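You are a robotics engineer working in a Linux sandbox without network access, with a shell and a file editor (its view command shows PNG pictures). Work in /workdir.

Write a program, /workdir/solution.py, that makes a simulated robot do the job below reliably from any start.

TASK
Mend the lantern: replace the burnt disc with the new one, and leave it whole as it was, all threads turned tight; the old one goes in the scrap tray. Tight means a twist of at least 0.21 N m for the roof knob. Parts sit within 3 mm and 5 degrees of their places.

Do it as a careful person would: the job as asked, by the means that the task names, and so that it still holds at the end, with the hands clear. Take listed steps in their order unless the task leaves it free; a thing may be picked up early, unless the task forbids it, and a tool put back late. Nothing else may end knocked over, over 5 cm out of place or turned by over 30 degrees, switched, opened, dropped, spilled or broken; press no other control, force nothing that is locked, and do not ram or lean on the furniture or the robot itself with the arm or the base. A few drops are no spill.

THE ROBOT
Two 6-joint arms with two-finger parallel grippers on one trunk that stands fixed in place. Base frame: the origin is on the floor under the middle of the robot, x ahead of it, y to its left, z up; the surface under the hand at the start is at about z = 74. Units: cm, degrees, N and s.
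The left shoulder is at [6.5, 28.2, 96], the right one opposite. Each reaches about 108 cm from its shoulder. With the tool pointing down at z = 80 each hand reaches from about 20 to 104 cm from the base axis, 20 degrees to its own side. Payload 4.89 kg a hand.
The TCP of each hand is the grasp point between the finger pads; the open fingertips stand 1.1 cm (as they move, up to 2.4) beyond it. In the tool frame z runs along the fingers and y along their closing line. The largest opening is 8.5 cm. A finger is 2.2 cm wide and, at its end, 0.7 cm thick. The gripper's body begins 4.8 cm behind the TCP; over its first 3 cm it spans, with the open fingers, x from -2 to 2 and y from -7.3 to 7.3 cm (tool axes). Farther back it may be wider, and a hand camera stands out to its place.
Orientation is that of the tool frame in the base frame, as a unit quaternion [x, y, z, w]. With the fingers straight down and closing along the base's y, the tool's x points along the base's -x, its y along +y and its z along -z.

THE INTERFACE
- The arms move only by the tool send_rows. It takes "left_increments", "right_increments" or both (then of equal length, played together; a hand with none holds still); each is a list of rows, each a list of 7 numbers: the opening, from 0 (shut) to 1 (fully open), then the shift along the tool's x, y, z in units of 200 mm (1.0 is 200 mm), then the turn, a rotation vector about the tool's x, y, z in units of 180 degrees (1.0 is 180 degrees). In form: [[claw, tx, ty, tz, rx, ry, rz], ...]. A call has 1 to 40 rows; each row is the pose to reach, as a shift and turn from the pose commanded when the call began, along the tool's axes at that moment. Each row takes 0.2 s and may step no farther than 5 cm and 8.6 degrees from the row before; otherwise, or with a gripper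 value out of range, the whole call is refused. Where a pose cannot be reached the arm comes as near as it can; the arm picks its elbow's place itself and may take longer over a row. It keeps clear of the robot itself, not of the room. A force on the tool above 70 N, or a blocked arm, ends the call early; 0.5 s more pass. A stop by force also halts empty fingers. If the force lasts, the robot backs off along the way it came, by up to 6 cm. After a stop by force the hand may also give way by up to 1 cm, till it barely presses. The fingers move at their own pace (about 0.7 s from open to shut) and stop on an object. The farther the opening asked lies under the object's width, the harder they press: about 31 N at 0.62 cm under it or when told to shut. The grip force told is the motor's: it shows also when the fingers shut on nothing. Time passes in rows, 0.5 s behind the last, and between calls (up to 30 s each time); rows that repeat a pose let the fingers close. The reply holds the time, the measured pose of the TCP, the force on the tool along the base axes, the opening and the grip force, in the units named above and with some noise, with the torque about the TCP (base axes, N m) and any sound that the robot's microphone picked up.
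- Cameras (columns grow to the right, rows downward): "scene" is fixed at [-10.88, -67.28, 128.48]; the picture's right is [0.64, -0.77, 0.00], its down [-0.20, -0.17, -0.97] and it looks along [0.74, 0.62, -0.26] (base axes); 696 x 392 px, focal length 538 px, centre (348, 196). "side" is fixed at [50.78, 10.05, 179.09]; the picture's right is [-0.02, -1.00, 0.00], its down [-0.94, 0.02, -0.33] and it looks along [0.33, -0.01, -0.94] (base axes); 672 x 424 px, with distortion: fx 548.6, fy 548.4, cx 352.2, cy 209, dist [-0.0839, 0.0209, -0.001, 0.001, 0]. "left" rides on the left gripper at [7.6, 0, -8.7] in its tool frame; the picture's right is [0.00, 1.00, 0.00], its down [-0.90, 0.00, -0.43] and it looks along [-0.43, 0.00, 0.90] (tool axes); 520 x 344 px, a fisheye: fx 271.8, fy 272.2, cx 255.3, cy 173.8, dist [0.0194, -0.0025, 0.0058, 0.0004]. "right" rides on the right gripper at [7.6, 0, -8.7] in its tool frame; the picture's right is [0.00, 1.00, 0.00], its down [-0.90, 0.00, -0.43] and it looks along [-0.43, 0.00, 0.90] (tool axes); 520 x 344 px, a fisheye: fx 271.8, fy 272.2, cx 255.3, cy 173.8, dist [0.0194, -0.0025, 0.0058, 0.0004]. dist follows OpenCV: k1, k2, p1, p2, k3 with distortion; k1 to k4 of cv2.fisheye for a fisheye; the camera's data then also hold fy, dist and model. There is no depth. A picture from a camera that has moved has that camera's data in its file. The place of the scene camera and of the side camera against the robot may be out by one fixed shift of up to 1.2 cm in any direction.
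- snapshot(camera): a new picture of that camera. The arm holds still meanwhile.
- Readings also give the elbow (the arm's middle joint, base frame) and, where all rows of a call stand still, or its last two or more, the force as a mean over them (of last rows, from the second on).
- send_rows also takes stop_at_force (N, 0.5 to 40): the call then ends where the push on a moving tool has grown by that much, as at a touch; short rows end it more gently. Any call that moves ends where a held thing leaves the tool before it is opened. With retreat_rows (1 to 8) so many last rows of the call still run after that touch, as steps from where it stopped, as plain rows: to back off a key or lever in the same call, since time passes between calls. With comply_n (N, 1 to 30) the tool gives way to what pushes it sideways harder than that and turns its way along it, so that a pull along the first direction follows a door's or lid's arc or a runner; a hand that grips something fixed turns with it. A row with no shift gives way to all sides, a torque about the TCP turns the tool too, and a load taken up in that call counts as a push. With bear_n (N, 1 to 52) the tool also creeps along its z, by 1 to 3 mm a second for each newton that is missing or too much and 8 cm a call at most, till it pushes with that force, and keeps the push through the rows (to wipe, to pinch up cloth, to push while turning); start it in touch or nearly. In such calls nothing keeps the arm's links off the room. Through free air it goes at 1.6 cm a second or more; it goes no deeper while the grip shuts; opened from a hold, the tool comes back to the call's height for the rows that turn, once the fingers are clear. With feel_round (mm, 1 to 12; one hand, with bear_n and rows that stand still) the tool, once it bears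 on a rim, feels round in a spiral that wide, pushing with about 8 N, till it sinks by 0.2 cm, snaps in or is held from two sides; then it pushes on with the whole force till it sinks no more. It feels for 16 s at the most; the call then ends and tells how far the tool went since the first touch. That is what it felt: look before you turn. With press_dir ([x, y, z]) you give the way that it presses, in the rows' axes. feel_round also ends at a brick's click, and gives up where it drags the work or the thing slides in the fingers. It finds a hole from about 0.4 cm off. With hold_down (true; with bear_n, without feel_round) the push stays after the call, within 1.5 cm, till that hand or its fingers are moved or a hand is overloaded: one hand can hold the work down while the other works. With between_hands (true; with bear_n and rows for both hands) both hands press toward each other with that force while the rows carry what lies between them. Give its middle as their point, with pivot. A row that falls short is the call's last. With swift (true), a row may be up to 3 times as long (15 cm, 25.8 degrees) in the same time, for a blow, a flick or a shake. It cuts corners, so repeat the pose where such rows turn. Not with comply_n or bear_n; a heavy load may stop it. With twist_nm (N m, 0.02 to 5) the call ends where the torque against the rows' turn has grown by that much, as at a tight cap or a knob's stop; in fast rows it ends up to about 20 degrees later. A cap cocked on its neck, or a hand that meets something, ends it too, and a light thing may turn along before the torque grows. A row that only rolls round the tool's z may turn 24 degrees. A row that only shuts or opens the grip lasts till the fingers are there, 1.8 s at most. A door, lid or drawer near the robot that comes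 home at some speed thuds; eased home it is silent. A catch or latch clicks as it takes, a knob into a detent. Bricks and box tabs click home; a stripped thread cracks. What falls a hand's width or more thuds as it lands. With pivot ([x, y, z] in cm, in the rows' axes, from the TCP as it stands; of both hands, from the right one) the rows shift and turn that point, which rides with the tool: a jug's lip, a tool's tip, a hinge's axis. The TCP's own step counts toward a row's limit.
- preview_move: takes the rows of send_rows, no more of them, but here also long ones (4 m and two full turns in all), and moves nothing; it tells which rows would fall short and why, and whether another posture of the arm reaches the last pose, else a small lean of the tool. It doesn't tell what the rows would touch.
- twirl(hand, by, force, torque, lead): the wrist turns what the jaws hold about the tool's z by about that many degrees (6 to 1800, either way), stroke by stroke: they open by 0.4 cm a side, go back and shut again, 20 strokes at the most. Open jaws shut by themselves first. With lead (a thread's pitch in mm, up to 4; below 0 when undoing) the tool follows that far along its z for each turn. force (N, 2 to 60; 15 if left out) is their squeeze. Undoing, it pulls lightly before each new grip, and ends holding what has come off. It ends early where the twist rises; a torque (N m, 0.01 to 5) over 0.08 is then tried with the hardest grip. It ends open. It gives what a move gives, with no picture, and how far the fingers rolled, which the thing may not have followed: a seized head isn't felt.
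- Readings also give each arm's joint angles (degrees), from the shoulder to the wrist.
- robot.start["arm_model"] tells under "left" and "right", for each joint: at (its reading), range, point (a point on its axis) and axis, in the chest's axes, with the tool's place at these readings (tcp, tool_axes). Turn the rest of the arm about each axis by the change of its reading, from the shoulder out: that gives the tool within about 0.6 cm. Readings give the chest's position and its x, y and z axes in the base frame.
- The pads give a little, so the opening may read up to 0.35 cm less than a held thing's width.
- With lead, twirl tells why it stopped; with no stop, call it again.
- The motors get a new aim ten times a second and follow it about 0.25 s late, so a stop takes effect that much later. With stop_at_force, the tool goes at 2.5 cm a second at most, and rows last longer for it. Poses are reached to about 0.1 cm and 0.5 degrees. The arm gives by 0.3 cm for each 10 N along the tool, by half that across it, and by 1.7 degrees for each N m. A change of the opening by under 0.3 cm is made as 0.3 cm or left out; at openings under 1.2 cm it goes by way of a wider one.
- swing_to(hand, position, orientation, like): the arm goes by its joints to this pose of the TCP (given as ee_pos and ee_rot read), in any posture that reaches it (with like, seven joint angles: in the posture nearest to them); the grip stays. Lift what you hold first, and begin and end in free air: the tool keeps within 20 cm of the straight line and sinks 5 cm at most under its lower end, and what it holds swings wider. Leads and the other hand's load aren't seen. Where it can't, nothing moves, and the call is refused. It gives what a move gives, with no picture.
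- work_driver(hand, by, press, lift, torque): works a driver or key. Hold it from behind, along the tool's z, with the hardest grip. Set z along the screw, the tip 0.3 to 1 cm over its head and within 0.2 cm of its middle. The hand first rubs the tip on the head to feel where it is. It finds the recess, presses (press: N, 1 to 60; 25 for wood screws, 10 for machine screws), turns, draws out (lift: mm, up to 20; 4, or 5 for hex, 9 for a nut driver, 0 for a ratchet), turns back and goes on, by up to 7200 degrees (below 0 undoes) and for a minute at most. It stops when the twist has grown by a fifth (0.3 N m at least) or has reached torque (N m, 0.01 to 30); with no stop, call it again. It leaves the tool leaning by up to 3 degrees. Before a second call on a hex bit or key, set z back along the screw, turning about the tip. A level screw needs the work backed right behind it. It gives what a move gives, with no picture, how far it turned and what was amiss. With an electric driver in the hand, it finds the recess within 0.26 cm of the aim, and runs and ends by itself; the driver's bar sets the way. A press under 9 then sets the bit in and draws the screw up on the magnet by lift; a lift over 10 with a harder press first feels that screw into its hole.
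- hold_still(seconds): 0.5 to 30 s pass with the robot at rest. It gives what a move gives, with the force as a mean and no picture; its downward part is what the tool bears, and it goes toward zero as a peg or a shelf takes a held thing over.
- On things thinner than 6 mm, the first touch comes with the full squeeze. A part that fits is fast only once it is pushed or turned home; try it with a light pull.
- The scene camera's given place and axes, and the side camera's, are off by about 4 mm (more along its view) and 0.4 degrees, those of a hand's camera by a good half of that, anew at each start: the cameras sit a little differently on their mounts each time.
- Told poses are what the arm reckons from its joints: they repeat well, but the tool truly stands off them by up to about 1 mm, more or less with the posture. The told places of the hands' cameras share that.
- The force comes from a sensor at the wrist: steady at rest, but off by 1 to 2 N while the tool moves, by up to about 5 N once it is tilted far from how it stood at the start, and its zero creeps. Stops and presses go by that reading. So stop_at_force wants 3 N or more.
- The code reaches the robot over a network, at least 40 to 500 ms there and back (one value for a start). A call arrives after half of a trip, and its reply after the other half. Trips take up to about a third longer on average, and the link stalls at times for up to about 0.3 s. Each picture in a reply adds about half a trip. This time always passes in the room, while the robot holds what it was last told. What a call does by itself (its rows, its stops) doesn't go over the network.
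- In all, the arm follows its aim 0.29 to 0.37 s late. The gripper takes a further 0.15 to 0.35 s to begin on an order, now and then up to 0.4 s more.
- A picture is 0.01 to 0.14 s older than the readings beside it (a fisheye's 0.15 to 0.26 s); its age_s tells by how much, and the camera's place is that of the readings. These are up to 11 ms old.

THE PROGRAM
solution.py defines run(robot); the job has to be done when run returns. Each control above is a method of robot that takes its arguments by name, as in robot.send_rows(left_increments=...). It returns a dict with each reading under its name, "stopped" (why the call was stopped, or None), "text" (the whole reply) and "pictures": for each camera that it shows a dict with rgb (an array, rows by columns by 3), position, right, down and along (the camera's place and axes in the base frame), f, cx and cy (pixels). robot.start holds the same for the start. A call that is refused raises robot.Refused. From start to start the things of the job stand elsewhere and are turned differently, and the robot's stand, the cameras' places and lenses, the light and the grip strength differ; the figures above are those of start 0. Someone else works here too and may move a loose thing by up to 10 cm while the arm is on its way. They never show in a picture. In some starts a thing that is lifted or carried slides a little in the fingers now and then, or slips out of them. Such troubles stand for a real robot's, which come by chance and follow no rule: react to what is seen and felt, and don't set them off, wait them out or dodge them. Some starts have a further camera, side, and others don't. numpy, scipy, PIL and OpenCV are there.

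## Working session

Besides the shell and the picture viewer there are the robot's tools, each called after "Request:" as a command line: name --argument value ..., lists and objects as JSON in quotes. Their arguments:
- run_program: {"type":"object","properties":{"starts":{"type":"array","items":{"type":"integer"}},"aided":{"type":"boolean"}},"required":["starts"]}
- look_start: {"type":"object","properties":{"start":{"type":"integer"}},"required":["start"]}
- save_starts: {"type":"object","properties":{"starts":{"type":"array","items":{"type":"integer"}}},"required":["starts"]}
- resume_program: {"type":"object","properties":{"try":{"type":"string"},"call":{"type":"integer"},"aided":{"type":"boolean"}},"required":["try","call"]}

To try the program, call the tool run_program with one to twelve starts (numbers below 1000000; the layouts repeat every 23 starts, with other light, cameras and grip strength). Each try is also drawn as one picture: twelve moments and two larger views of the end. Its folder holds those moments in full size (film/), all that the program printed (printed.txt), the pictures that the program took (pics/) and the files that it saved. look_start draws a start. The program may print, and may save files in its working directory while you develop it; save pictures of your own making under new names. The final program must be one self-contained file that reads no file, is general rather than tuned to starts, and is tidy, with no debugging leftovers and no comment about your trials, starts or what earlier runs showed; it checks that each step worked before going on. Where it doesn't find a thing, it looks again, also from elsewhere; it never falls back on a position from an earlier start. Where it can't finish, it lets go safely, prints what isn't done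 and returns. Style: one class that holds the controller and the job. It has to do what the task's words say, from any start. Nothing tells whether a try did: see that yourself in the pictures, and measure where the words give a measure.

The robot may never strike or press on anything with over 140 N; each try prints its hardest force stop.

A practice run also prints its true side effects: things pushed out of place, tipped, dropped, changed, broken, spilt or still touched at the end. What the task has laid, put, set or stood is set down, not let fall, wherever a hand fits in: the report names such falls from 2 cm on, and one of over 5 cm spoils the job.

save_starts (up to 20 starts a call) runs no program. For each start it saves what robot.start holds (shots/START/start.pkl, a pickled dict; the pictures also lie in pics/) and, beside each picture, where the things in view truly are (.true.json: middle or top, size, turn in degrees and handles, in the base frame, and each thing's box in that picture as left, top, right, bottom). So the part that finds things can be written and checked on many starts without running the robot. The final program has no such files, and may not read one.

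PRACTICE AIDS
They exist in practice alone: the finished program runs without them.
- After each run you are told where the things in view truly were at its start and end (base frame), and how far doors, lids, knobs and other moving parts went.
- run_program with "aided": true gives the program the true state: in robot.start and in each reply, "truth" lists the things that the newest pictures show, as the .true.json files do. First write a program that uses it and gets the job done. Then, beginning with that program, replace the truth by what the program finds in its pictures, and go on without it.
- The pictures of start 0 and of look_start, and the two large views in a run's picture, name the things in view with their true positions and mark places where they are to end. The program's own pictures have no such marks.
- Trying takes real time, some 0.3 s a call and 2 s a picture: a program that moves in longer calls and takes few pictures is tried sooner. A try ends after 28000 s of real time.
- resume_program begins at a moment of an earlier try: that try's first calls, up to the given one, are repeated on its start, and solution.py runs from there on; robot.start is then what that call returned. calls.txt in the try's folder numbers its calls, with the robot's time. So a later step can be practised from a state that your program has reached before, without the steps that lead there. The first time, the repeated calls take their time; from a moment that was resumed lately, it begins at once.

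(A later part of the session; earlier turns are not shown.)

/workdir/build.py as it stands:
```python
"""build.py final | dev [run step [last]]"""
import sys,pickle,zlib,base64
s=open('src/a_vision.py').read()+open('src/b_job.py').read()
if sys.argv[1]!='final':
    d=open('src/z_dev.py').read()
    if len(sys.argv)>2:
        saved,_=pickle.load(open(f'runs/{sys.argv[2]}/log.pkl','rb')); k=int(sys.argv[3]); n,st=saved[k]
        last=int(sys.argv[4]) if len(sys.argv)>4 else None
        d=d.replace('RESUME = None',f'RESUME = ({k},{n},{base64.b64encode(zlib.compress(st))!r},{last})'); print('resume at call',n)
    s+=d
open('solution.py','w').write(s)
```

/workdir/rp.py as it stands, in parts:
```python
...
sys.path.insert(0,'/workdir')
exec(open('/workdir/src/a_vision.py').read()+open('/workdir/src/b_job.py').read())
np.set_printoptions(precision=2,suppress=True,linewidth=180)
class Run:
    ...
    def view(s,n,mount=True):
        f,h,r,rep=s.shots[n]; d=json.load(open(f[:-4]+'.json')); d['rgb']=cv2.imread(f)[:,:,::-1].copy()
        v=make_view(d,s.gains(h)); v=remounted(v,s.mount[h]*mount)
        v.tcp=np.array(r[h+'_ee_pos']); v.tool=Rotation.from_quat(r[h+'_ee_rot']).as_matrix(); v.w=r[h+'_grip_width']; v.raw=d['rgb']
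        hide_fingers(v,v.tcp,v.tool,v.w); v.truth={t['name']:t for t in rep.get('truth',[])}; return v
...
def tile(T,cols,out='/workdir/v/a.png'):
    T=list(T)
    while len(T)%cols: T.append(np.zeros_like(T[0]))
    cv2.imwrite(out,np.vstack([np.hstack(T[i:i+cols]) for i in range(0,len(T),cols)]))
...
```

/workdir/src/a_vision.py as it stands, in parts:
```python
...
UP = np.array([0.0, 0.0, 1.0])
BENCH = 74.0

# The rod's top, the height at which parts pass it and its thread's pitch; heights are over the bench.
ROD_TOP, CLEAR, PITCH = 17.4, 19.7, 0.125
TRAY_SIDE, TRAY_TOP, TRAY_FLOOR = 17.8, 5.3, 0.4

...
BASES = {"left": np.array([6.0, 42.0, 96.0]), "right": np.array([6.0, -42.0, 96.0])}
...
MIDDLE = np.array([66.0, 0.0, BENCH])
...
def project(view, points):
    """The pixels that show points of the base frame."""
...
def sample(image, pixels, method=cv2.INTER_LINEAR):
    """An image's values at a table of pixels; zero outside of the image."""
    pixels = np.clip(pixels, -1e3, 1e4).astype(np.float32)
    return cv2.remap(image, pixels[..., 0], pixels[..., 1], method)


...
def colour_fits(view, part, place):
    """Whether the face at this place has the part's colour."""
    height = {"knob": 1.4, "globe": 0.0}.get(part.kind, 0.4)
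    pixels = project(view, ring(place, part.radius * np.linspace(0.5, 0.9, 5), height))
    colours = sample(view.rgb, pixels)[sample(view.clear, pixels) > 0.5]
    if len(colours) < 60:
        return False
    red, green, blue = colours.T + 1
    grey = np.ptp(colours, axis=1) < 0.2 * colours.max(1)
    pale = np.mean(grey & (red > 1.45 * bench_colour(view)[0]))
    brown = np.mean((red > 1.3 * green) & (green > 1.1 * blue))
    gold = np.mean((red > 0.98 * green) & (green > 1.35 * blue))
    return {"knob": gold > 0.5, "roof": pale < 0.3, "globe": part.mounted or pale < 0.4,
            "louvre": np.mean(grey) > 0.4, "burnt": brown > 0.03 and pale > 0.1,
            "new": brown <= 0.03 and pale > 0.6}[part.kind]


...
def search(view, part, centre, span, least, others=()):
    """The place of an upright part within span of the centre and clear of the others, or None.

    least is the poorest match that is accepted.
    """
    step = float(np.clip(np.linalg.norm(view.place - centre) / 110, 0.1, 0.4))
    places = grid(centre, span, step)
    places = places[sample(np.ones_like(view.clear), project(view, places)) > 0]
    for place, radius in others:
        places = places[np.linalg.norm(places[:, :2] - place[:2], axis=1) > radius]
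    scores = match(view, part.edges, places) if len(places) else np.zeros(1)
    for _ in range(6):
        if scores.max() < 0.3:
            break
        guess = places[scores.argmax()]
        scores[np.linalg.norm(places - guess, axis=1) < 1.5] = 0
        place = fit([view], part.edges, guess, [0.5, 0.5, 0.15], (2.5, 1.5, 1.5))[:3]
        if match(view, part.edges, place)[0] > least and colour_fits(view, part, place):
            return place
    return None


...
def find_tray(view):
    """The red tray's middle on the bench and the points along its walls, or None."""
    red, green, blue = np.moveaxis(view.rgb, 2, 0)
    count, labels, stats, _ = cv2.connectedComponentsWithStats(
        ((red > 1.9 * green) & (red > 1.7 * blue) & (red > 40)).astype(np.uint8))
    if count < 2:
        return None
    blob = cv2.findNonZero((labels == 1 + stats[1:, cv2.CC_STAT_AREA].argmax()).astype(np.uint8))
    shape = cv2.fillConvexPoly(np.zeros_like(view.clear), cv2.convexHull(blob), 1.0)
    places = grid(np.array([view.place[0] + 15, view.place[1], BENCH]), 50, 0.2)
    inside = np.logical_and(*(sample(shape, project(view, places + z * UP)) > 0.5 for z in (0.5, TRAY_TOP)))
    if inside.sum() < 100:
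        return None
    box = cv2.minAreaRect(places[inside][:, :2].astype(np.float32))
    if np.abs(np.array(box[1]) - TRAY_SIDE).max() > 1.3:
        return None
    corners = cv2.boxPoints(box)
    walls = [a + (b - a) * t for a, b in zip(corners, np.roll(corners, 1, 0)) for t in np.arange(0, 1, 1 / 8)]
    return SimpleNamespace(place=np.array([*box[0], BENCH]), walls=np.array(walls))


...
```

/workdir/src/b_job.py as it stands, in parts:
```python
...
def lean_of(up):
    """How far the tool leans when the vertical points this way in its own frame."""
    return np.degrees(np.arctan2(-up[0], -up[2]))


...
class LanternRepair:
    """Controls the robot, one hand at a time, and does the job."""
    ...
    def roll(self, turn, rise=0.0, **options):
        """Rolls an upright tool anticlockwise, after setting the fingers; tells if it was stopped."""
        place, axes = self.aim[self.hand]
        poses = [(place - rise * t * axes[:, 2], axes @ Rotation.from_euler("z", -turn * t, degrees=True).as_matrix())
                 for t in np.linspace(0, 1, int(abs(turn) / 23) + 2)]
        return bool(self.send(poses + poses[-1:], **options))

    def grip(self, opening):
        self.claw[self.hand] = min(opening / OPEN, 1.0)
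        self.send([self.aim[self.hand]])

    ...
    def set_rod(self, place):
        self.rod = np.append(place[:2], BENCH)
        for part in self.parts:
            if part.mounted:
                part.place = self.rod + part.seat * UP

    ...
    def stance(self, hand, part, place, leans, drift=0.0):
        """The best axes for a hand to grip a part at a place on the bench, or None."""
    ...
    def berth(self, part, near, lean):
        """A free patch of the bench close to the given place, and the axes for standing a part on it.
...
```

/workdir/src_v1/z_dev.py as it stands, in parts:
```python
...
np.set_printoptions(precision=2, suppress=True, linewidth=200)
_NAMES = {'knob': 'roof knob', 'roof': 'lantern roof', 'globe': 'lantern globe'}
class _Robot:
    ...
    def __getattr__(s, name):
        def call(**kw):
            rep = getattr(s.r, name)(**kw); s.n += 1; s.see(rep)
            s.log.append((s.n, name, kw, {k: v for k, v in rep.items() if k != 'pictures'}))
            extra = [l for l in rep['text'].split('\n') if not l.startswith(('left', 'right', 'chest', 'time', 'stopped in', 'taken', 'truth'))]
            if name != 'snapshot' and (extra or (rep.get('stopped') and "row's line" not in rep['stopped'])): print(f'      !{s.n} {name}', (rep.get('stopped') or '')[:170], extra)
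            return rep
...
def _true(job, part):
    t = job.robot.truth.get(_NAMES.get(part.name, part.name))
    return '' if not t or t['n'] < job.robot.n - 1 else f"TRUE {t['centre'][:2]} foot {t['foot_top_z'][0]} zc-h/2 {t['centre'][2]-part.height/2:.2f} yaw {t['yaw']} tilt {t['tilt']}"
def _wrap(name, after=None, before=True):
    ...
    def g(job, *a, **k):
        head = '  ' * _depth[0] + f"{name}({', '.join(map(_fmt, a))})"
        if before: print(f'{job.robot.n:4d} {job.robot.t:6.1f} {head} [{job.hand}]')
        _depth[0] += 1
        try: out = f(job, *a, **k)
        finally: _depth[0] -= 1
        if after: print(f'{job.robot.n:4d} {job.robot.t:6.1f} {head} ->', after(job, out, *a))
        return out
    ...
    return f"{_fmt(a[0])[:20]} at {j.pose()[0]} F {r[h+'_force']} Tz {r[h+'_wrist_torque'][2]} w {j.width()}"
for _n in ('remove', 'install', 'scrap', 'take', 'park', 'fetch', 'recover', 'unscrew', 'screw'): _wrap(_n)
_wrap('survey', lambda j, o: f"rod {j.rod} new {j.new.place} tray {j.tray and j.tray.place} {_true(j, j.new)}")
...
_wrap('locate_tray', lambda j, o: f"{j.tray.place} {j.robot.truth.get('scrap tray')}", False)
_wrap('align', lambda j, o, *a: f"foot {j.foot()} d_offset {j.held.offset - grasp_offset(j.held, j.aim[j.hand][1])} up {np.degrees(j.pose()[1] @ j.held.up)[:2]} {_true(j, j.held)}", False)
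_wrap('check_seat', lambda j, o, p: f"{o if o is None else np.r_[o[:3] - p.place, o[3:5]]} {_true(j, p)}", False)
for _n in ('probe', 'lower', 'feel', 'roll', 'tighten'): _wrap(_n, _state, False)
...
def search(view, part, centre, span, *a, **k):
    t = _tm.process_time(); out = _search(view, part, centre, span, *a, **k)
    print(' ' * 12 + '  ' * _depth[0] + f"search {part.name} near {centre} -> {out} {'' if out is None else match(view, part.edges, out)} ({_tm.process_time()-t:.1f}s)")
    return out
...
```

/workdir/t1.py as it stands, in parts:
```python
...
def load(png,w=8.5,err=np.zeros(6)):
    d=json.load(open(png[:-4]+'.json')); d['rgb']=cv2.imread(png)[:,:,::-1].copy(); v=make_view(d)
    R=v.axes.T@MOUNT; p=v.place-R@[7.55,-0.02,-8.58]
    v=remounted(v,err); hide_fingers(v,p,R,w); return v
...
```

```bash
cd /workdir && python3 - <<'E'
p='src/a_vision.py'; s=open(p).read()
def rep(a,b):
    global s
    assert s.count(a)==1,(s.count(a),a); s=s.replace(a,b)
rep("TRAY_SIDE, TRAY_TOP, TRAY_FLOOR = 17.8, 5.3, 0.4","# The tray's side, and the heights of its rim and floor.\nTRAY_SIDE, TRAY_TOP, TRAY_FLOOR = 18.5, 5.3, 0.4")
rep("TRAY_SIDE).max() > 1.3","TRAY_SIDE).max() > 1.6")
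rep("(red > 0.98 * green) & (green > 1.35 * blue)","(red > 0.98 * green) & (green > 1.25 * blue)")
rep('"knob": gold > 0.5','"knob": gold > 0.25')
rep("BENCH = 74.0\n","# The bench's height, and the x at which the leaflet stands behind the work.\nBENCH, BACK = 74.0, 102.0\n")
rep("    places = places[sample(np.ones_like(view.clear), project(view, places)) > 0]\n","    places = places[(sample(np.ones_like(view.clear), project(view, places)) > 0) & (places[..., 0] < BACK)]\n")
open(p,'w').write(s)
p='src/z_dev.py'; s=open(p).read()
rep("_NAMES = {","""_out, _print = open('dev.txt', 'w'), print
def _log(*a): _print(*a, file=_out, flush=True)
def print(*a): _log('>>', *a); _print(*a)
_NAMES = {""")
s=s.replace("): print(f'      !","): _log(f'      !").replace("if before: print(","if before: _log(").replace("if after: print(","if after: _log(").replace("    print(' ' * 12","    _log(' ' * 12")
rep("('remove', 'install', 'scrap', 'take', 'park', 'fetch', 'recover', 'unscrew', 'screw')","('remove', 'install', 'scrap', 'take', 'shift', 'set_down', 'fetch', 'recover', 'let_go', 'unscrew', 'screw')")
rep("_wrap('align', lambda","_wrap('sense', lambda")
rep("""_wrap('check_seat', lambda j, o, p: f"{o if o is None else np.r_[o[:3] - p.place, o[3:5]]} {_true(j, p)}", False)""","""_wrap('check_seat', lambda j, o, p: _true(j, p), False)
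_wrap('hover', lambda j, o, p, *a: f"{p.place} mount {j.mounting[j.hand] if j.hand == 'right' else ''} {_true(j, p)}", False)""")
open(p,'w').write(s)
E
python3 build.py dev && cat > t3.py <<'E'
# offline check of the parking plan and the stances in all saved layouts
from rp import *
import time
N=SimpleNamespace
for s in range(20):
    th={}
    for f in glob.glob(f'shots/{s}/pics/*.true.json'):
        for t in json.load(open(f))['things']: th[t['name']]=t
    j=LanternRepair(N(start=pickle.load(open(f'shots/{s}/start.pkl','rb'))))
    j.set_rod(np.array(th['lantern roof']['centre'])); j.new.place=np.r_[th['new disc']['centre'][:2],74]; yL=j.rod[1]
    c=np.array(th['scrap tray']['top'][:2]); cs=c+9.3*np.array([[1,1],[1,-1],[-1,-1],[-1,1]])
    j.tray=N(place=np.r_[c,74],walls=np.array([a+(b-a)*t for a,b in zip(cs,np.roll(cs,1,0)) for t in np.arange(0,1,1/8)]))
    X,Y=j.cells[...,0],j.cells[...,1]; j.bare=(X>47)&(np.abs(Y-yL)<70)&(X<np.where(Y<yL+15,97,112))&~((np.abs(X-c[0])<10)&(np.abs(Y-c[1])<10))
    out=[]; t0=time.time()
    for p in j.parts[:-1]:
        spot,ax=j.berth(p,j.rod+p.berth,p.lean); p.place,p.mounted=spot,False; out.append(str((spot-j.rod)[:2].round().astype(int)))
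    a=j.stance('left',j.new,j.new.place,[37]); sh=''
    if a is None:
        for h in BASES:
            a=j.stance(h,j.new,j.new.place,(0,10,20,30,40))
            if a is not None:
                j.hand=h; sp=j.berth(j.new,MIDDLE,lean_of(a[2]))[0]; sh=f'SHIFT {h} {lean_of(a[2]):.0f} -> {sp[:2]} {j.stance("left",j.new,sp,[37]) is not None}'; break
    w=[(h,lean,j.stance(h,j.burnt,j.burnt.place,[lean]) is not None) for lean in (0,8,16,24) for h in BASES if j.stance(h,j.burnt,j.tray.place+[0,0,.4],[lean]) is not None]
    print(s,yL,(j.new.place-j.rod)[:2].round(),''.join(out),sh,w[0],'%.1fs'%(time.time()-t0))
E
python3 t3.py
```

```text
0 25.0 [ -2. -18.] [-8 46][-26  12][-25  42][-2 35][-13  23][ 3 22][-22 -16]  ('right', 0, True) 0.2s
1 20.0 [-22.  -2.] [-8 46][-23  17][-21  50][-2 35][-7 23][ 8 24][-20 -19]  ('right', 0, True) 0.2s
2 20.0 [-18.  -6.] [-8 46][-25  15][-23  42][ 1 35][-10  23][ 5 21][-17 -37]  ('right', 0, True) 0.2s
3 20.0 [-13. -14.] [-8 46][-26  12][-25  42][-2 34][-13  23][ 5 22][-27 -24]  ('right', 0, True) 0.2s
4 15.0 [  7. -20.] [-8 46][-26  12][-25  42][-2 34][-12  22][ 5 22][-20 -18]  ('right', 0, True) 0.2s
5 15.0 [  5. -16.] [-8 46][-26  12][-25  42][-1 35][-12  22][ 4 22][-20 -18]  ('right', 0, True) 0.2s
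6 25.0 [ 12. -18.] [-8 46][-26  12][-25  42][-2 35][-13  23][ 3 22][-20 -18]  ('right', 0, True) 0.2s
7 20.0 [ -9. -20.] [-8 46][-26  12][-25  42][-2 34][-13  23][ 5 22][-26 -13]  ('right', 0, True) 0.2s
8 15.0 [-19. -12.] [-8 46][-26  12][-25  42][-2 34][-12  22][ 5 22][-17 -44]  ('right', 0, True) 0.2s
9 30.0 [ -1. -20.] [-8 46][-26  12][-25  42][-2 35][-13  23][ 3 22][-20 -18]  ('right', 8, True) 0.2s
10 20.0 [ -6. -16.] [-8 46][-26  12][-25  42][-2 34][-12  22][ 5 22][-24  -7]  ('right', 0, True) 0.2s
11 10.0 [-21.  -8.] [-8 46][-26  12][-25  42][-1 35][-13  23][ 4 22][-17 -25]  ('right', 0, True) 0.2s
12 20.0 [-13. -18.] [-8 46][-26  12][-25  42][-1 35][-12  22][ 4 22][-27  -8]  ('right', 0, True) 0.2s
13 25.0 [  3. -19.] [-8 46][-26  12][-25  42][-2 35][-13  23][ 3 22][-20 -18]  ('right', 0, True) 0.2s
14 20.0 [-13. -12.] [-8 46][-26  12][-25  42][-1 35][-12  22][ 4 22][-26 -24]  ('right', 0, True) 0.2s
15 20.0 [  3. -19.] [-8 46][-26  12][-25  42][-1 35][-13  23][ 4 22][-20 -18]  ('right', 0, True) 0.2s
16 20.0 [-20. -12.] [-8 46][-26  12][-25  42][-2 34][-12  22][ 5 22][-17 -38]  ('right', 0, True) 0.2s
17 10.0 [-16. -19.] [-8 46][-26  12][-25  42][ 0 35][-13  23][ 5 22][-27 -33]  ('right', 0, True) 0.2s
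18 20.0 [ -9. -20.] [-8 46][-26  12][-25  42][-1 35][-13  23][ 4 22][-25 -13]  ('right', 0, True) 0.2s
19 20.0 [  1. -20.] [-8 46][-26  12][-25  42][-1 35][-12  22][ 4 22][-20 -18]  ('right', 0, True) 0.2s
```

```bash
cd /workdir && sed -i 's/BENCH, BACK = 74.0, 102.0/BENCH, BACK = 74.0, 106.0/' src/a_vision.py && python3 build.py dev && python3 -m pyflakes solution.py 2>/dev/null; python3 -c "import solution" ; rm -f dev.txt
```

```text
(no output)
```

Request:
run_program --starts '[3,5,14,2,11,12,16,17,18,19]' --aided true

```text
start 3: the program ran to its end; ended at 700 s after 260 calls; force stops 0; side effects: none; picture: runs/013_start3/film.png
truly, at the start (base frame, cm): new disc middle [73.3, 5.8, 74.9], turned -76.0 degrees; large louvre middle [86.0, 20.0, 81.1], turned -90.0 degrees; medium louvre middle [86.0, 20.0, 83.7], turned -90.0 degrees; lantern globe middle [86.0, 20.0, 83.0], turned -90.0 degrees; lantern roof middle [86.0, 20.0, 89.1], turned -90.0 degrees; roof knob middle [86.0, 20.0, 91.5], turned -90.0 degrees; burnt disc middle [86.0, 20.0, 78.9], turned -90.0 degrees; scrap tray top [91.0, -18.5, 74.4], turned -90.0 degrees
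truly, at the end (base frame, cm): new disc middle [86.0, 20.0, 78.9], turned -74.0 degrees; large louvre middle [86.1, 19.9, 81.1], turned -90.0 degrees; medium louvre middle [86.0, 19.9, 83.7], turned -44.0 degrees; small louvre middle [86.1, 19.9, 86.3], turned -135.0 degrees; lantern globe middle [86.0, 20.0, 83.0], turned -88.0 degrees; lantern roof middle [86.1, 19.9, 89.1], turned -90.0 degrees; roof knob middle [86.0, 20.0, 91.5], turned -73.0 degrees; burnt disc middle [91.0, -18.7, 75.3], turned -82.0 degrees; scrap tray top [91.0, -18.5, 74.4], turned -90.0 degrees
the knob slipped out of the fingers
The lantern is mended, and the burnt disc lies in the scrap tray.

start 5: the program ran to its end; ended at 762 s after 259 calls; force stops 0; side effects: none; picture: runs/013_start5/film.png
truly, at the start (base frame, cm): new disc middle [90.8, -1.2, 74.9], turned 136.0 degrees; large louvre middle [86.0, 15.0, 81.1], turned -90.0 degrees; medium louvre middle [86.0, 15.0, 83.7], turned -90.0 degrees; lantern globe middle [86.0, 15.0, 83.0], turned -90.0 degrees; lantern roof middle [86.0, 15.0, 89.1], turned -90.0 degrees; roof knob middle [86.0, 15.0, 91.5], turned -90.0 degrees; burnt disc middle [86.0, 15.0, 78.9], turned -90.0 degrees; scrap tray top [91.0, -23.5, 74.4], turned -90.0 degrees
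truly, at the end (base frame, cm): new disc middle [86.0, 15.0, 78.9], turned 148.0 degrees; large louvre middle [86.0, 15.0, 81.1], turned -121.0 degrees; medium louvre middle [86.1, 15.0, 83.7], turned -88.0 degrees; small louvre middle [86.0, 14.9, 86.3], turned -150.0 degrees; lantern globe middle [86.1, 15.0, 83.0], turned -88.0 degrees; lantern roof middle [86.0, 15.0, 89.1], turned -90.0 degrees; roof knob middle [86.0, 15.0, 91.5], turned -75.0 degrees; burnt disc middle [91.1, -23.5, 75.3], turned -84.0 degrees; scrap tray top [91.0, -23.5, 74.4], turned -90.0 degrees
The lantern is mended, and the burnt disc lies in the scrap tray.

start 14: the program ran to its end; ended at 884 s after 351 calls; force stops 0; side effects: none; picture: runs/013_start14/film.png
truly, at the start (base frame, cm): new disc middle [72.7, 8.2, 74.9], turned 146.0 degrees; large louvre middle [86.0, 20.0, 81.1], turned -90.0 degrees; medium louvre middle [86.0, 20.0, 83.7], turned -90.0 degrees; lantern globe middle [86.0, 20.0, 83.0], turned -90.0 degrees; lantern roof middle [86.0, 20.0, 89.1], turned -90.0 degrees; roof knob middle [86.0, 20.0, 91.5], turned -90.0 degrees; burnt disc middle [86.0, 20.0, 78.9], turned -90.0 degrees; scrap tray top [91.0, -18.5, 74.4], turned -90.0 degrees
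truly, at the end (base frame, cm): new disc middle [86.1, 20.0, 78.9], turned 151.0 degrees; large louvre middle [86.0, 19.9, 81.1], turned -86.0 degrees; medium louvre middle [86.0, 20.0, 83.7], turned -29.0 degrees; small louvre middle [85.9, 20.0, 86.3], turned -134.0 degrees; lantern globe middle [86.1, 20.0, 83.0], turned -88.0 degrees; lantern roof middle [86.1, 20.0, 89.1], turned -89.0 degrees; roof knob middle [105.0, 11.0, 75.5], turned -60.0 degrees; burnt disc middle [60.0, -4.0, 74.9], turned -87.0 degrees; scrap tray top [91.0, -18.5, 74.4], turned -90.0 degrees
the burnt disc slipped out of the fingers
the knob slipped out of the fingers
the knob slipped out of the fingers
the knob was not found
the knob was not found
the knob was not found
the knob was not found
Not done: install the knob, scrap the burnt disc

start 2: the program ran to its end; ended at 746 s after 267 calls; force stops 0; side effects: none; picture: runs/013_start2/film.png
truly, at the start (base frame, cm): new disc middle [68.4, 13.5, 74.9], turned -111.0 degrees; large louvre middle [86.0, 20.0, 81.1], turned -90.0 degrees; medium louvre middle [86.0, 20.0, 83.7], turned -90.0 degrees; small louvre middle [86.0, 20.0, 86.3], turned -90.0 degrees; lantern globe middle [86.0, 20.0, 83.0], turned -90.0 degrees; lantern roof middle [86.0, 20.0, 89.1], turned -90.0 degrees; roof knob middle [86.0, 20.0, 91.5], turned -90.0 degrees; burnt disc middle [86.0, 20.0, 78.9], turned -90.0 degrees; scrap tray top [91.0, -18.5, 74.4], turned -90.0 degrees
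truly, at the end (base frame, cm): new disc middle [86.1, 19.9, 78.9], turned -119.0 degrees; large louvre middle [86.1, 20.0, 81.1], turned -89.0 degrees; medium louvre middle [86.1, 20.0, 83.7], turned -29.0 degrees; small louvre middle [86.1, 20.0, 86.3], turned -134.0 degrees; lantern globe middle [86.1, 19.9, 83.0], turned -84.0 degrees; lantern roof middle [86.1, 20.0, 89.1], turned -85.0 degrees; roof knob middle [86.0, 20.0, 91.5], turned -92.0 degrees; burnt disc middle [91.2, -18.9, 75.3], turned -68.0 degrees; scrap tray top [91.0, -18.5, 74.4], turned -90.0 degrees
the small louvre is no longer where it was seen
the burnt disc slipped out of the fingers
The lantern is mended, and the burnt disc lies in the scrap tray.

start 11: the program ran to its end; ended at 748 s after 262 calls; force stops 0; side effects: none; picture: runs/013_start11/film.png
truly, at the start (base frame, cm): new disc middle [64.6, 2.2, 74.9], turned 174.0 degrees; large louvre middle [86.0, 10.0, 81.1], turned -90.0 degrees; medium louvre middle [86.0, 10.0, 83.7], turned -90.0 degrees; lantern globe middle [86.0, 10.0, 83.0], turned -90.0 degrees; lantern roof middle [86.0, 10.0, 89.1], turned -90.0 degrees; roof knob middle [86.0, 10.0, 91.5], turned -90.0 degrees; burnt disc middle [86.0, 10.0, 78.9], turned -90.0 degrees; scrap tray top [91.0, -28.5, 74.4], turned -90.0 degrees
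truly, at the end (base frame, cm): new disc middle [85.9, 10.0, 78.9], turned 174.0 degrees; large louvre middle [86.0, 10.0, 81.1], turned -80.0 degrees; medium louvre middle [86.0, 10.0, 83.7], turned -126.0 degrees; small louvre middle [86.0, 10.0, 86.3], turned -150.0 degrees; lantern globe middle [86.1, 10.0, 83.0], turned -92.0 degrees; lantern roof middle [86.0, 9.9, 89.1], turned -89.0 degrees; roof knob middle [86.0, 10.0, 91.5], turned -82.0 degrees; burnt disc middle [91.1, -28.5, 75.3], turned -88.0 degrees; scrap tray top [91.0, -28.5, 74.4], turned -90.0 degrees
The lantern is mended, and the burnt disc lies in the scrap tray.

start 12: the program ran to its end; ended at 803 s after 284 calls; force stops 0; side effects: none; picture: runs/013_start12/film.png
truly, at the start (base frame, cm): new disc middle [73.1, 1.8, 74.9], turned 71.0 degrees; large louvre middle [86.0, 20.0, 81.1], turned -90.0 degrees; medium louvre middle [86.0, 20.0, 83.7], turned -90.0 degrees; lantern globe middle [86.0, 20.0, 83.0], turned -90.0 degrees; lantern roof middle [86.0, 20.0, 89.1], turned -90.0 degrees; roof knob middle [86.0, 20.0, 91.5], turned -90.0 degrees; burnt disc middle [86.0, 20.0, 78.9], turned -90.0 degrees; scrap tray top [91.0, -18.5, 74.4], turned -90.0 degrees
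truly, at the end (base frame, cm): new disc middle [85.9, 20.0, 78.9], turned 61.0 degrees; large louvre middle [86.0, 20.0, 81.1], turned -105.0 degrees; medium louvre middle [86.0, 20.0, 83.7], turned -44.0 degrees; small louvre middle [86.0, 20.0, 86.3], turned -134.0 degrees; lantern globe middle [85.9, 20.0, 83.0], turned -84.0 degrees; lantern roof middle [86.0, 19.9, 89.1], turned -87.0 degrees; roof knob middle [86.0, 20.0, 91.5], turned -73.0 degrees; burnt disc middle [91.2, -18.9, 75.3], turned -82.0 degrees; scrap tray top [91.0, -18.5, 74.4], turned -90.0 degrees
the roof slipped out of the fingers
The lantern is mended, and the burnt disc lies in the scrap tray.

start 16: the program ran to its end; ended at 737 s after 265 calls; force stops 0; side effects: none; picture: runs/013_start16/film.png
truly, at the start (base frame, cm): new disc middle [66.1, 7.9, 74.9], turned 129.0 degrees; large louvre middle [86.0, 20.0, 81.1], turned -90.0 degrees; medium louvre middle [86.0, 20.0, 83.7], turned -90.0 degrees; lantern globe middle [86.0, 20.0, 83.0], turned -90.0 degrees; lantern roof middle [86.0, 20.0, 89.1], turned -90.0 degrees; roof knob middle [86.0, 20.0, 91.5], turned -90.0 degrees; burnt disc middle [86.0, 20.0, 78.9], turned -90.0 degrees; scrap tray top [91.0, -18.5, 74.4], turned -90.0 degrees
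truly, at the end (base frame, cm): new disc middle [86.1, 20.0, 78.9], turned 129.0 degrees; large louvre middle [86.1, 20.0, 81.1], turned -44.0 degrees; medium louvre middle [86.1, 20.0, 83.7], turned -29.0 degrees; small louvre middle [85.9, 20.0, 86.3], turned -134.0 degrees; lantern globe middle [86.0, 20.0, 83.0], turned -87.0 degrees; lantern roof middle [86.0, 20.0, 89.1], turned -90.0 degrees; roof knob middle [86.0, 20.0, 91.5], turned -73.0 degrees; burnt disc middle [91.0, -18.7, 75.3], turned -81.0 degrees; scrap tray top [91.0, -18.5, 74.4], turned -90.0 degrees
The lantern is mended, and the burnt disc lies in the scrap tray.

start 17: the program ran to its end; ended at 748 s after 256 calls; force stops 0; side effects: none; picture: runs/013_start17/film.png
truly, at the start (base frame, cm): new disc middle [70.1, -9.1, 74.9], turned -127.0 degrees; large louvre middle [86.0, 10.0, 81.1], turned -90.0 degrees; medium louvre middle [86.0, 10.0, 83.7], turned -90.0 degrees; lantern globe middle [86.0, 10.0, 83.0], turned -90.0 degrees; lantern roof middle [86.0, 10.0, 89.1], turned -90.0 degrees; roof knob middle [86.0, 10.0, 91.5], turned -90.0 degrees; burnt disc middle [86.0, 10.0, 78.9], turned -90.0 degrees; scrap tray top [91.0, -28.5, 74.4], turned -90.0 degrees
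truly, at the end (base frame, cm): new disc middle [86.0, 10.0, 78.9], turned -126.0 degrees; large louvre middle [86.1, 9.9, 81.1], turned -88.0 degrees; medium louvre middle [86.0, 9.9, 83.7], turned -80.0 degrees; small louvre middle [86.0, 9.9, 86.3], turned -14.0 degrees; lantern globe middle [86.1, 10.0, 83.0], turned -92.0 degrees; lantern roof middle [85.9, 10.0, 89.1], turned -89.0 degrees; roof knob middle [86.0, 10.0, 91.5], turned -80.0 degrees; burnt disc middle [91.0, -28.3, 75.3], turned -89.0 degrees; scrap tray top [91.0, -28.5, 74.4], turned -90.0 degrees
The lantern is mended, and the burnt disc lies in the scrap tray.

start 18: the program ran to its end; ended at 784 s after 265 calls; force stops 0; side effects: none; picture: runs/013_start18/film.png
truly, at the start (base frame, cm): new disc middle [76.6, -0.5, 74.9], turned -93.0 degrees; large louvre middle [86.0, 20.0, 81.1], turned -90.0 degrees; medium louvre middle [86.0, 20.0, 83.7], turned -90.0 degrees; lantern globe middle [86.0, 20.0, 83.0], turned -90.0 degrees; lantern roof middle [86.0, 20.0, 89.1], turned -90.0 degrees; roof knob middle [86.0, 20.0, 91.5], turned -90.0 degrees; burnt disc middle [86.0, 20.0, 78.9], turned -90.0 degrees; scrap tray top [91.0, -18.5, 74.4], turned -90.0 degrees
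truly, at the end (base frame, cm): new disc middle [86.1, 20.0, 78.9], turned -93.0 degrees; large louvre middle [86.1, 20.0, 81.1], turned -28.0 degrees; medium louvre middle [86.0, 20.0, 83.7], turned -73.0 degrees; small louvre middle [86.1, 19.9, 86.3], turned -119.0 degrees; lantern globe middle [86.1, 20.0, 83.0], turned -87.0 degrees; lantern roof middle [86.0, 20.0, 89.1], turned -90.0 degrees; roof knob middle [86.0, 20.0, 91.5], turned -72.0 degrees; burnt disc middle [91.2, -18.5, 75.3], turned -89.0 degrees; scrap tray top [91.0, -18.5, 74.4], turned -90.0 degrees
The lantern is mended, and the burnt disc lies in the scrap tray.

start 19: the program ran to its end; ended at 753 s after 259 calls; force stops 0; side effects: none; picture: runs/013_start19/film.png
truly, at the start (base frame, cm): new disc middle [86.6, 0.1, 74.9], turned 79.0 degrees; large louvre middle [86.0, 20.0, 81.1], turned -90.0 degrees; medium louvre middle [86.0, 20.0, 83.7], turned -90.0 degrees; lantern globe middle [86.0, 20.0, 83.0], turned -90.0 degrees; lantern roof middle [86.0, 20.0, 89.1], turned -90.0 degrees; roof knob middle [86.0, 20.0, 91.5], turned -90.0 degrees; burnt disc middle [86.0, 20.0, 78.9], turned -90.0 degrees; scrap tray top [91.0, -18.5, 74.4], turned -90.0 degrees
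truly, at the end (base frame, cm): new disc middle [86.0, 20.0, 78.9], turned 96.0 degrees; large louvre middle [86.0, 19.9, 81.1], turned -28.0 degrees; medium louvre middle [86.0, 20.0, 83.7], turned -69.0 degrees; small louvre middle [86.1, 20.0, 86.3], turned -118.0 degrees; lantern globe middle [86.0, 20.0, 83.0], turned -88.0 degrees; lantern roof middle [86.1, 20.0, 89.1], turned -90.0 degrees; roof knob middle [86.0, 20.0, 91.5], turned -72.0 degrees; burnt disc middle [91.3, -18.7, 75.3], turned -81.0 degrees; scrap tray top [91.0, -18.5, 74.4], turned -90.0 degrees
The lantern is mended, and the burnt disc lies in the scrap tray.
```

```bash
cd /workdir; cat > slips.py <<'E'
import sys
from rp import *
NM={'knob': 'roof knob', 'roof': 'lantern roof', 'globe': 'lantern globe'}
for d in sorted(glob.glob(sys.argv[1])):
    r=Run(d[5:]); L={n:(name,kw,rep) for n,name,kw,rep in r.log}; lines=r.text.split('\n')
    for i,l in enumerate(lines):
        m=re.search(r'the ([a-z ]+) slipped',l)
        if not m: continue
        n=int(re.search(r'!(\d+)',lines[i-1]).group(1)); rep=L[n][2]; h='left' if 'left_increments' in L[n][1] else 'right'
        g=[x for x in lines[:i] if 'grip(0)' in x][-1]; t0=float(g.split()[1]); p0=np.array(L[int(g.split()[0])][2][h+'_ee_pos'])
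        tr=[t for k in range(n,n+25) if k in L for t in L[k][2].get('truth',[]) or [] if t['name']==NM.get(m.group(1),m.group(1))]
        print(d[5:],n,m.group(1),'dt %.1f'%(rep['time_s']-t0),'from',(p0-r.rod).round(1),'at',(rep[h+'_ee_pos']-r.rod).round(1),'lands',tr and ((tr[-1]['centre']-r.rod).round(1),tr[-1]['tilt']))
E
python3 slips.py 'runs/01[23]_start*'; awk '/install\(knob/,0' runs/013_start14/dev.txt | grep -v "search knob.*None" | cut -c1-190 | head -48
```

```text
012_start11 199 globe dt 4.7 from [-24.7  15.2   9.8] at [-24.8  15.2  23. ] lands (array([-0., -0.,  9.]), 0)
012_start12 170 small louvre dt 5.3 from [-0.7 22.3  3.8] at [-0.7 22.1 22.8] lands (array([ 0.1,  0. , 12.3]), 0)
012_start14 58 roof dt 5.4 from [-0.  -0.  17.6] at [-0.1  0.  23.5] lands (array([ 4.1, 25. ,  1.3]), 0)
012_start14 89 small louvre dt 11.4 from [-0.8  0.  14.8] at [-15.8  15.    6.9] lands (array([-14.9,  14.7,   1.3]), 0)
012_start2 123 new disc dt 4.8 from [-18.6  -6.5   3. ] at [-18.6  -6.5  20.1] lands (array([-0. ,  0.1,  4.9]), 0)
012_start2 187 small louvre dt 2.9 from [-12.8  34.1   3.8] at [-12.8  34.1   6.8] lands (array([-0. ,  0.1, 12.3]), 0)
013_start12 200 roof dt 5.3 from [-18.9  12.1   3.8] at [-18.9  12.1  17.6] lands (array([-0. , -0. , 15.1]), 0)
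013_start14 108 burnt disc dt 4.5 from [-1.  0.  7.] at [-0.9  0.1 13.7] lands (array([-26. , -24. ,   0.9]), 0)
013_start14 233 knob dt 5.7 from [-7.9 46.   2.7] at [-7.8 44.8 15.8] lands (array([19. , -9. ,  1.5]), 90)
 223  624.4 install(knob) [left]
 223  624.4   find(knob) [left]
 225  630.2     grip(8.50) -> 
                search knob near [78.04 65.98 74.  ] -> [77.91 65.92 74.03] [0.98] (0.2s)
 226  630.2   find(knob) -> [77.91 65.92 74.  ] mounted False TRUE [77.9, 66.0] foot 74.0 zc-h/2 74.00 yaw 152.0 tilt 0
 226  630.2   fetch(left, knob, 0) [left]
 226  630.2     take(knob, yaw-6/lean0) [left]
 228  634.5         grip(5.00) -> 
                    search knob near [77.91 65.92 74.  ] -> [77.95 65.96 73.99] [0.92] (0.0s)
 229  634.5       hover(knob, yaw-6/lean0, 5.00) -> [77.95 65.96 74.  ] mount  TRUE [77.9, 66.0] foot 74.0 zc-h/2 74.00 yaw 152.0 tilt 0
 230  639.3       probe([77.95 65.96 76.58], 6) -> False at [78.07 65.99 76.65] F [0.0, 0.0, -0.4] Tz 0.04 w 5.03
 231  641.4       grip(0) ->  at [78.07 65.99 76.66] F [-0.4, 0.1, -0.1] Tz 0.05 w 2.96
 232  645.3     probe([77.95 65.96 80.58], 15) -> False at [77.99 66.   80.6 ] F [-0.2, 0.0, -1.3] Tz 0.0 w 2.96
 232  645.3   screw() [left]
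      !233 send_rows stopped in row 5 (left hand): the held thing left the tool; the commanded pose is now the measured one ['heard: thud']
>> the knob slipped out of the fingers
 233  647.1 recover() [left]
 233  647.1   let_go() [left]
 234  648.4     grip(1.70) -> 
 235  652.3     probe([78.19 64.78 93.84], 15) -> False at [78.2  64.81 93.88] F [-0.4, 0.4, -0.5] Tz 0.02 w 1.67
 235  652.3 install(knob) [left]
 235  652.3   find(knob) [left]
 237  656.0     grip(8.50) -> 
                search knob near [78.19 64.79 74.  ] -> [69.08 72.15 73.98] [0.92] (0.2s)
 238  656.0   find(knob) -> [69.08 72.15 74.  ] mounted False TRUE [69.3, 72.3] foot 73.4 zc-h/2 74.10 yaw 82.0 tilt 153
 238  656.0   fetch(left, knob, 0) [left]
 238  656.0     take(knob, yaw-6/lean0) [left]
 240  660.4         grip(5.00) -> 
                    search knob near [69.08 72.15 74.  ] -> [69.46 72.27 74.04] [0.63] (0.0s)
 241  660.4       hover(knob, yaw-6/lean0, 5.00) -> [69.46 72.27 74.  ] mount  TRUE [69.3, 72.3] foot 73.4 zc-h/2 74.10 yaw 82.0 tilt 153
 242  665.0       probe([69.46 72.27 76.58], 6) -> False at [69.46 72.29 76.6 ] F [-0.3, 0.1, 0.0] Tz 0.03 w 5.03
 243  666.5       grip(0) ->  at [69.46 72.3  76.61] F [-0.5, 0.4, 0.0] Tz 0.04 w 3.26
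 244  670.5     probe([69.46 72.27 80.58], 15) -> False at [69.48 72.27 80.56] F [-0.3, 0.1, -1.1] Tz 0.0 w 3.26
 244  670.5   screw() [left]
 246  676.3     sense() -> foot [85.77 20.03 93.47] d_offset [-0.13  0.    0.16] up [ 0.57 -0.31] TRUE [86.0, 19.8] foot 93.0 zc-h/2 93.70 yaw -123.0 tilt 153
 247  679.7       probe([86.13 19.91 92.45], 4) -> True at [86.09 19.95 94.05] F [-0.2, -0.2, 0.4] Tz 0.04 w 3.26
 247  679.7     lower([86.01 19.98 91.2 ]) -> 0.10 at [86.09 19.95 94.05] F [-0.2, -0.2, 0.4] Tz 0.04 w 3.26
>> the knob slipped out of the fingers
 248  684.1 recover() [left]
 248  684.1   let_go() [left]
      !249 send_rows  ['heard: thud']
 249  685.9     grip(4.18) -> 
 250  689.8     probe([86.09 20.15 97.81], 15) -> False at [86.08 19.97 97.65] F [-0.5, 0.3, -0.3] Tz 0.01 w 4.22
 250  689.8 install(knob) [left]
 250  689.8   find(knob) [left]
 252  696.2     grip(8.50) -> 
>> the knob was not found
 274  732.9 recover() [right]Traceback (most recent call last):
  File "/workdir/slips.py", line 9, in <module>
    n=int(re.search(r'!(\d+)',lines[i-1]).group(1)); rep=L[n][2]; h='left' if 'left_increments' in L[n][1] else 'right'
          ^^^^^^^^^^^^^^^^^^^^^^^^^^^^^^^^^^^^^
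AttributeError: 'NoneType' object has no attribute 'group'
```

View /workdir/runs/013_start14/film.png

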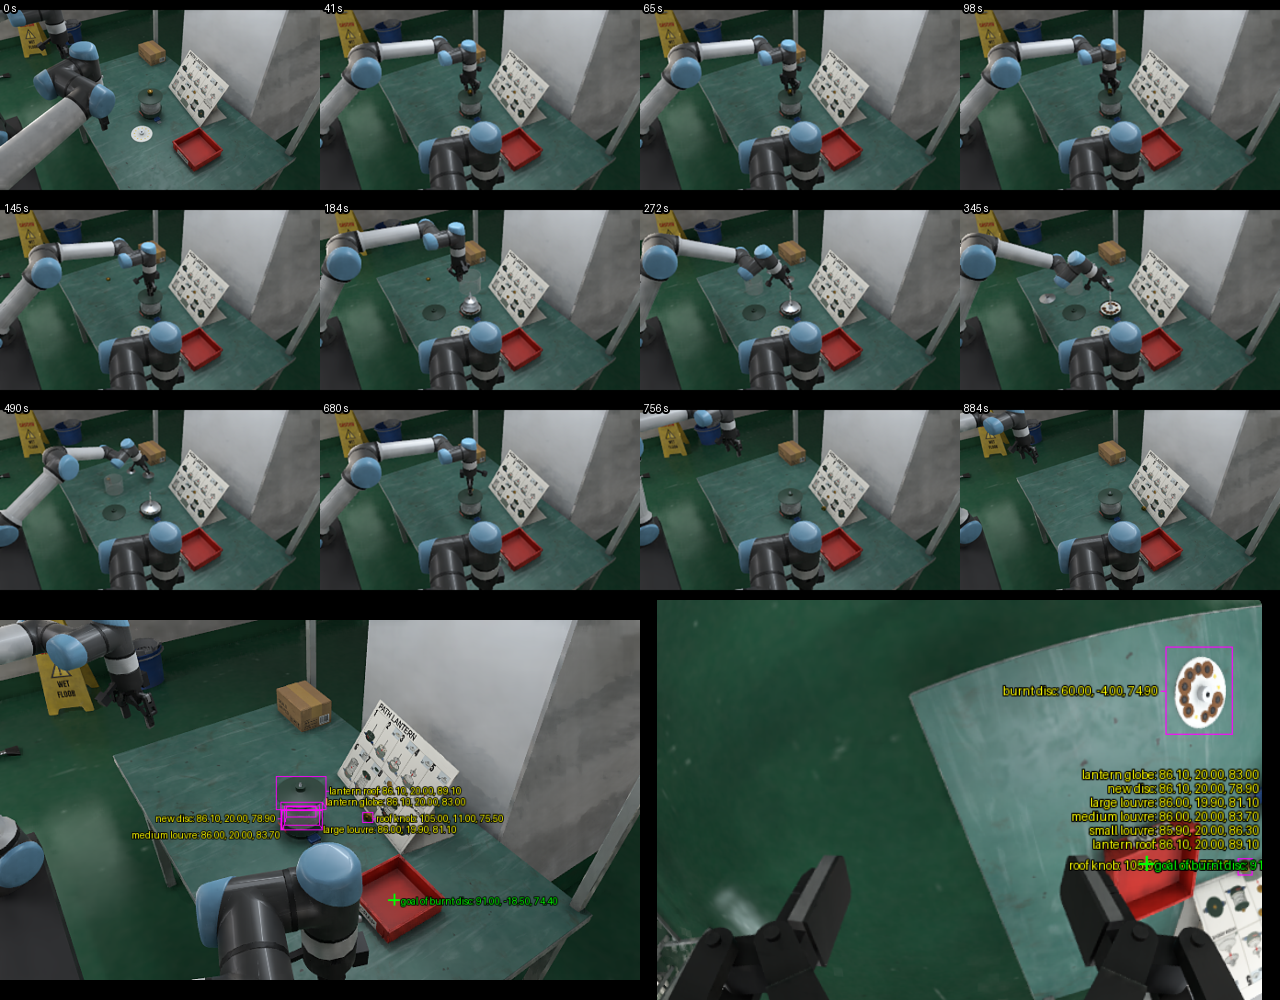

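```bash
cd /workdir && python3 - <<'E'
s=open('slips.py').read()
s=s.replace("        n=int(re.search(r'!(\\d+)',lines[i-1]).group(1));","        if not re.search(r'!(\\d+)',lines[i-1]): continue\n        n=int(re.search(r'!(\\d+)',lines[i-1]).group(1));").replace("range(n,n+25)","range(n,n+7)")
open('slips.py','w').write(s)
E
python3 slips.py 'runs/01[23]_start*'; cat > t12.py <<'E'
from rp import *
r=Run('013_start14'); T=[]
def crop(v,c,h=45,k=4):
    u=project(v,np.array(c)).round().astype(int); im=cv2.copyMakeBorder(v.raw[:,:,::-1],h,h,h,h,0)[u[1]:u[1]+2*h,u[0]:u[0]+2*h]
    return cv2.resize(im,(320,320),interpolation=cv2.INTER_CUBIC)
ns=[226,229,238,241,246]+[n for n in r.shots if n>250 and 'roof knob' in r.view(n).truth][:3]
for n in ns:
    v=r.view(n); t=v.truth['roof knob']; print(n,t); T.append(crop(v,t['centre']))
tile(T,4)
E
python3 t12.py
```

```text
012_start11 199 globe dt 4.7 from [-24.7  15.2   9.8] at [-24.8  15.2  23. ] lands (array([-20.7,  14.7,   4.7]), 0)
012_start12 170 small louvre dt 5.3 from [-0.7 22.3  3.8] at [-0.7 22.1 22.8] lands (array([ 1.1, 22.4,  1.3]), 0)
012_start14 58 roof dt 5.4 from [-0.  -0.  17.6] at [-0.1  0.  23.5] lands (array([-0. , -0.1, 15.1]), 0)
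012_start14 89 small louvre dt 11.4 from [-0.8  0.  14.8] at [-15.8  15.    6.9] lands (array([-14.9,  14.7,   1.3]), 0)
012_start2 123 new disc dt 4.8 from [-18.6  -6.5   3. ] at [-18.6  -6.5  20.1] lands (array([-17.7,  -6.6,   0.9]), 0)
012_start2 187 small louvre dt 2.9 from [-12.8  34.1   3.8] at [-12.8  34.1   6.8] lands (array([-12. ,  33.9,   1.3]), 0)
013_start12 200 roof dt 5.3 from [-18.9  12.1   3.8] at [-18.9  12.1  17.6] lands (array([-19. ,  12.1,   1.3]), 0)
013_start14 108 burnt disc dt 4.5 from [-1.  0.  7.] at [-0.9  0.1 13.7] lands (array([-0. ,  0. ,  4.9]), 0)
013_start14 233 knob dt 5.7 from [-7.9 46.   2.7] at [-7.8 44.8 15.8] lands (array([-16.7,  52.3,   1.2]), 153)
013_start2 259 burnt disc dt 6.6 from [-17.1 -36.9   2.8] at [  4.5 -38.7  11. ] lands (array([  5.1, -38.8,   1.3]), 0)
013_start3 49 knob dt 79.5 from [ 0.  0. 19.] at [-7.9 46.1 12.5] lands (array([-7.9, 46.2,  1.1]), 0)
226 {'name': 'roof knob', 'centre': [77.9, 66.0, 75.1], 'size': [3.2, 3.2, 2.2], 'yaw': 152.0, 'tilt': 0, 'foot_top_z': [74.0, 76.2]}
229 {'name': 'roof knob', 'centre': [77.9, 66.0, 75.1], 'size': [3.2, 3.2, 2.2], 'yaw': 152.0, 'tilt': 0, 'foot_top_z': [74.0, 76.2]}
238 {'name': 'roof knob', 'centre': [69.3, 72.3, 75.2], 'size': [3.2, 3.2, 2.2], 'yaw': 82.0, 'tilt': 153, 'foot_top_z': [73.4, 77.0]}
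241 {'name': 'roof knob', 'centre': [69.3, 72.3, 75.2], 'size': [3.2, 3.2, 2.2], 'yaw': 82.0, 'tilt': 153, 'foot_top_z': [73.4, 77.0]}
246 {'name': 'roof knob', 'centre': [86.0, 19.8, 94.8], 'size': [3.2, 3.2, 2.2], 'yaw': -123.0, 'tilt': 153, 'foot_top_z': [93.0, 96.6]}
253 {'name': 'roof knob', 'centre': [105.0, 11.0, 75.5], 'size': [3.2, 3.2, 2.2], 'yaw': -60.0, 'tilt': 90, 'foot_top_z': [73.4, 77.6]}
255 {'name': 'roof knob', 'centre': [105.0, 11.0, 75.5], 'size': [3.2, 3.2, 2.2], 'yaw': -60.0, 'tilt': 90, 'foot_top_z': [73.4, 77.6]}
257 {'name': 'roof knob', 'centre': [105.0, 11.0, 75.5], 'size': [3.2, 3.2, 2.2], 'yaw': -60.0, 'tilt': 90, 'foot_top_z': [73.4, 77.6]}
```

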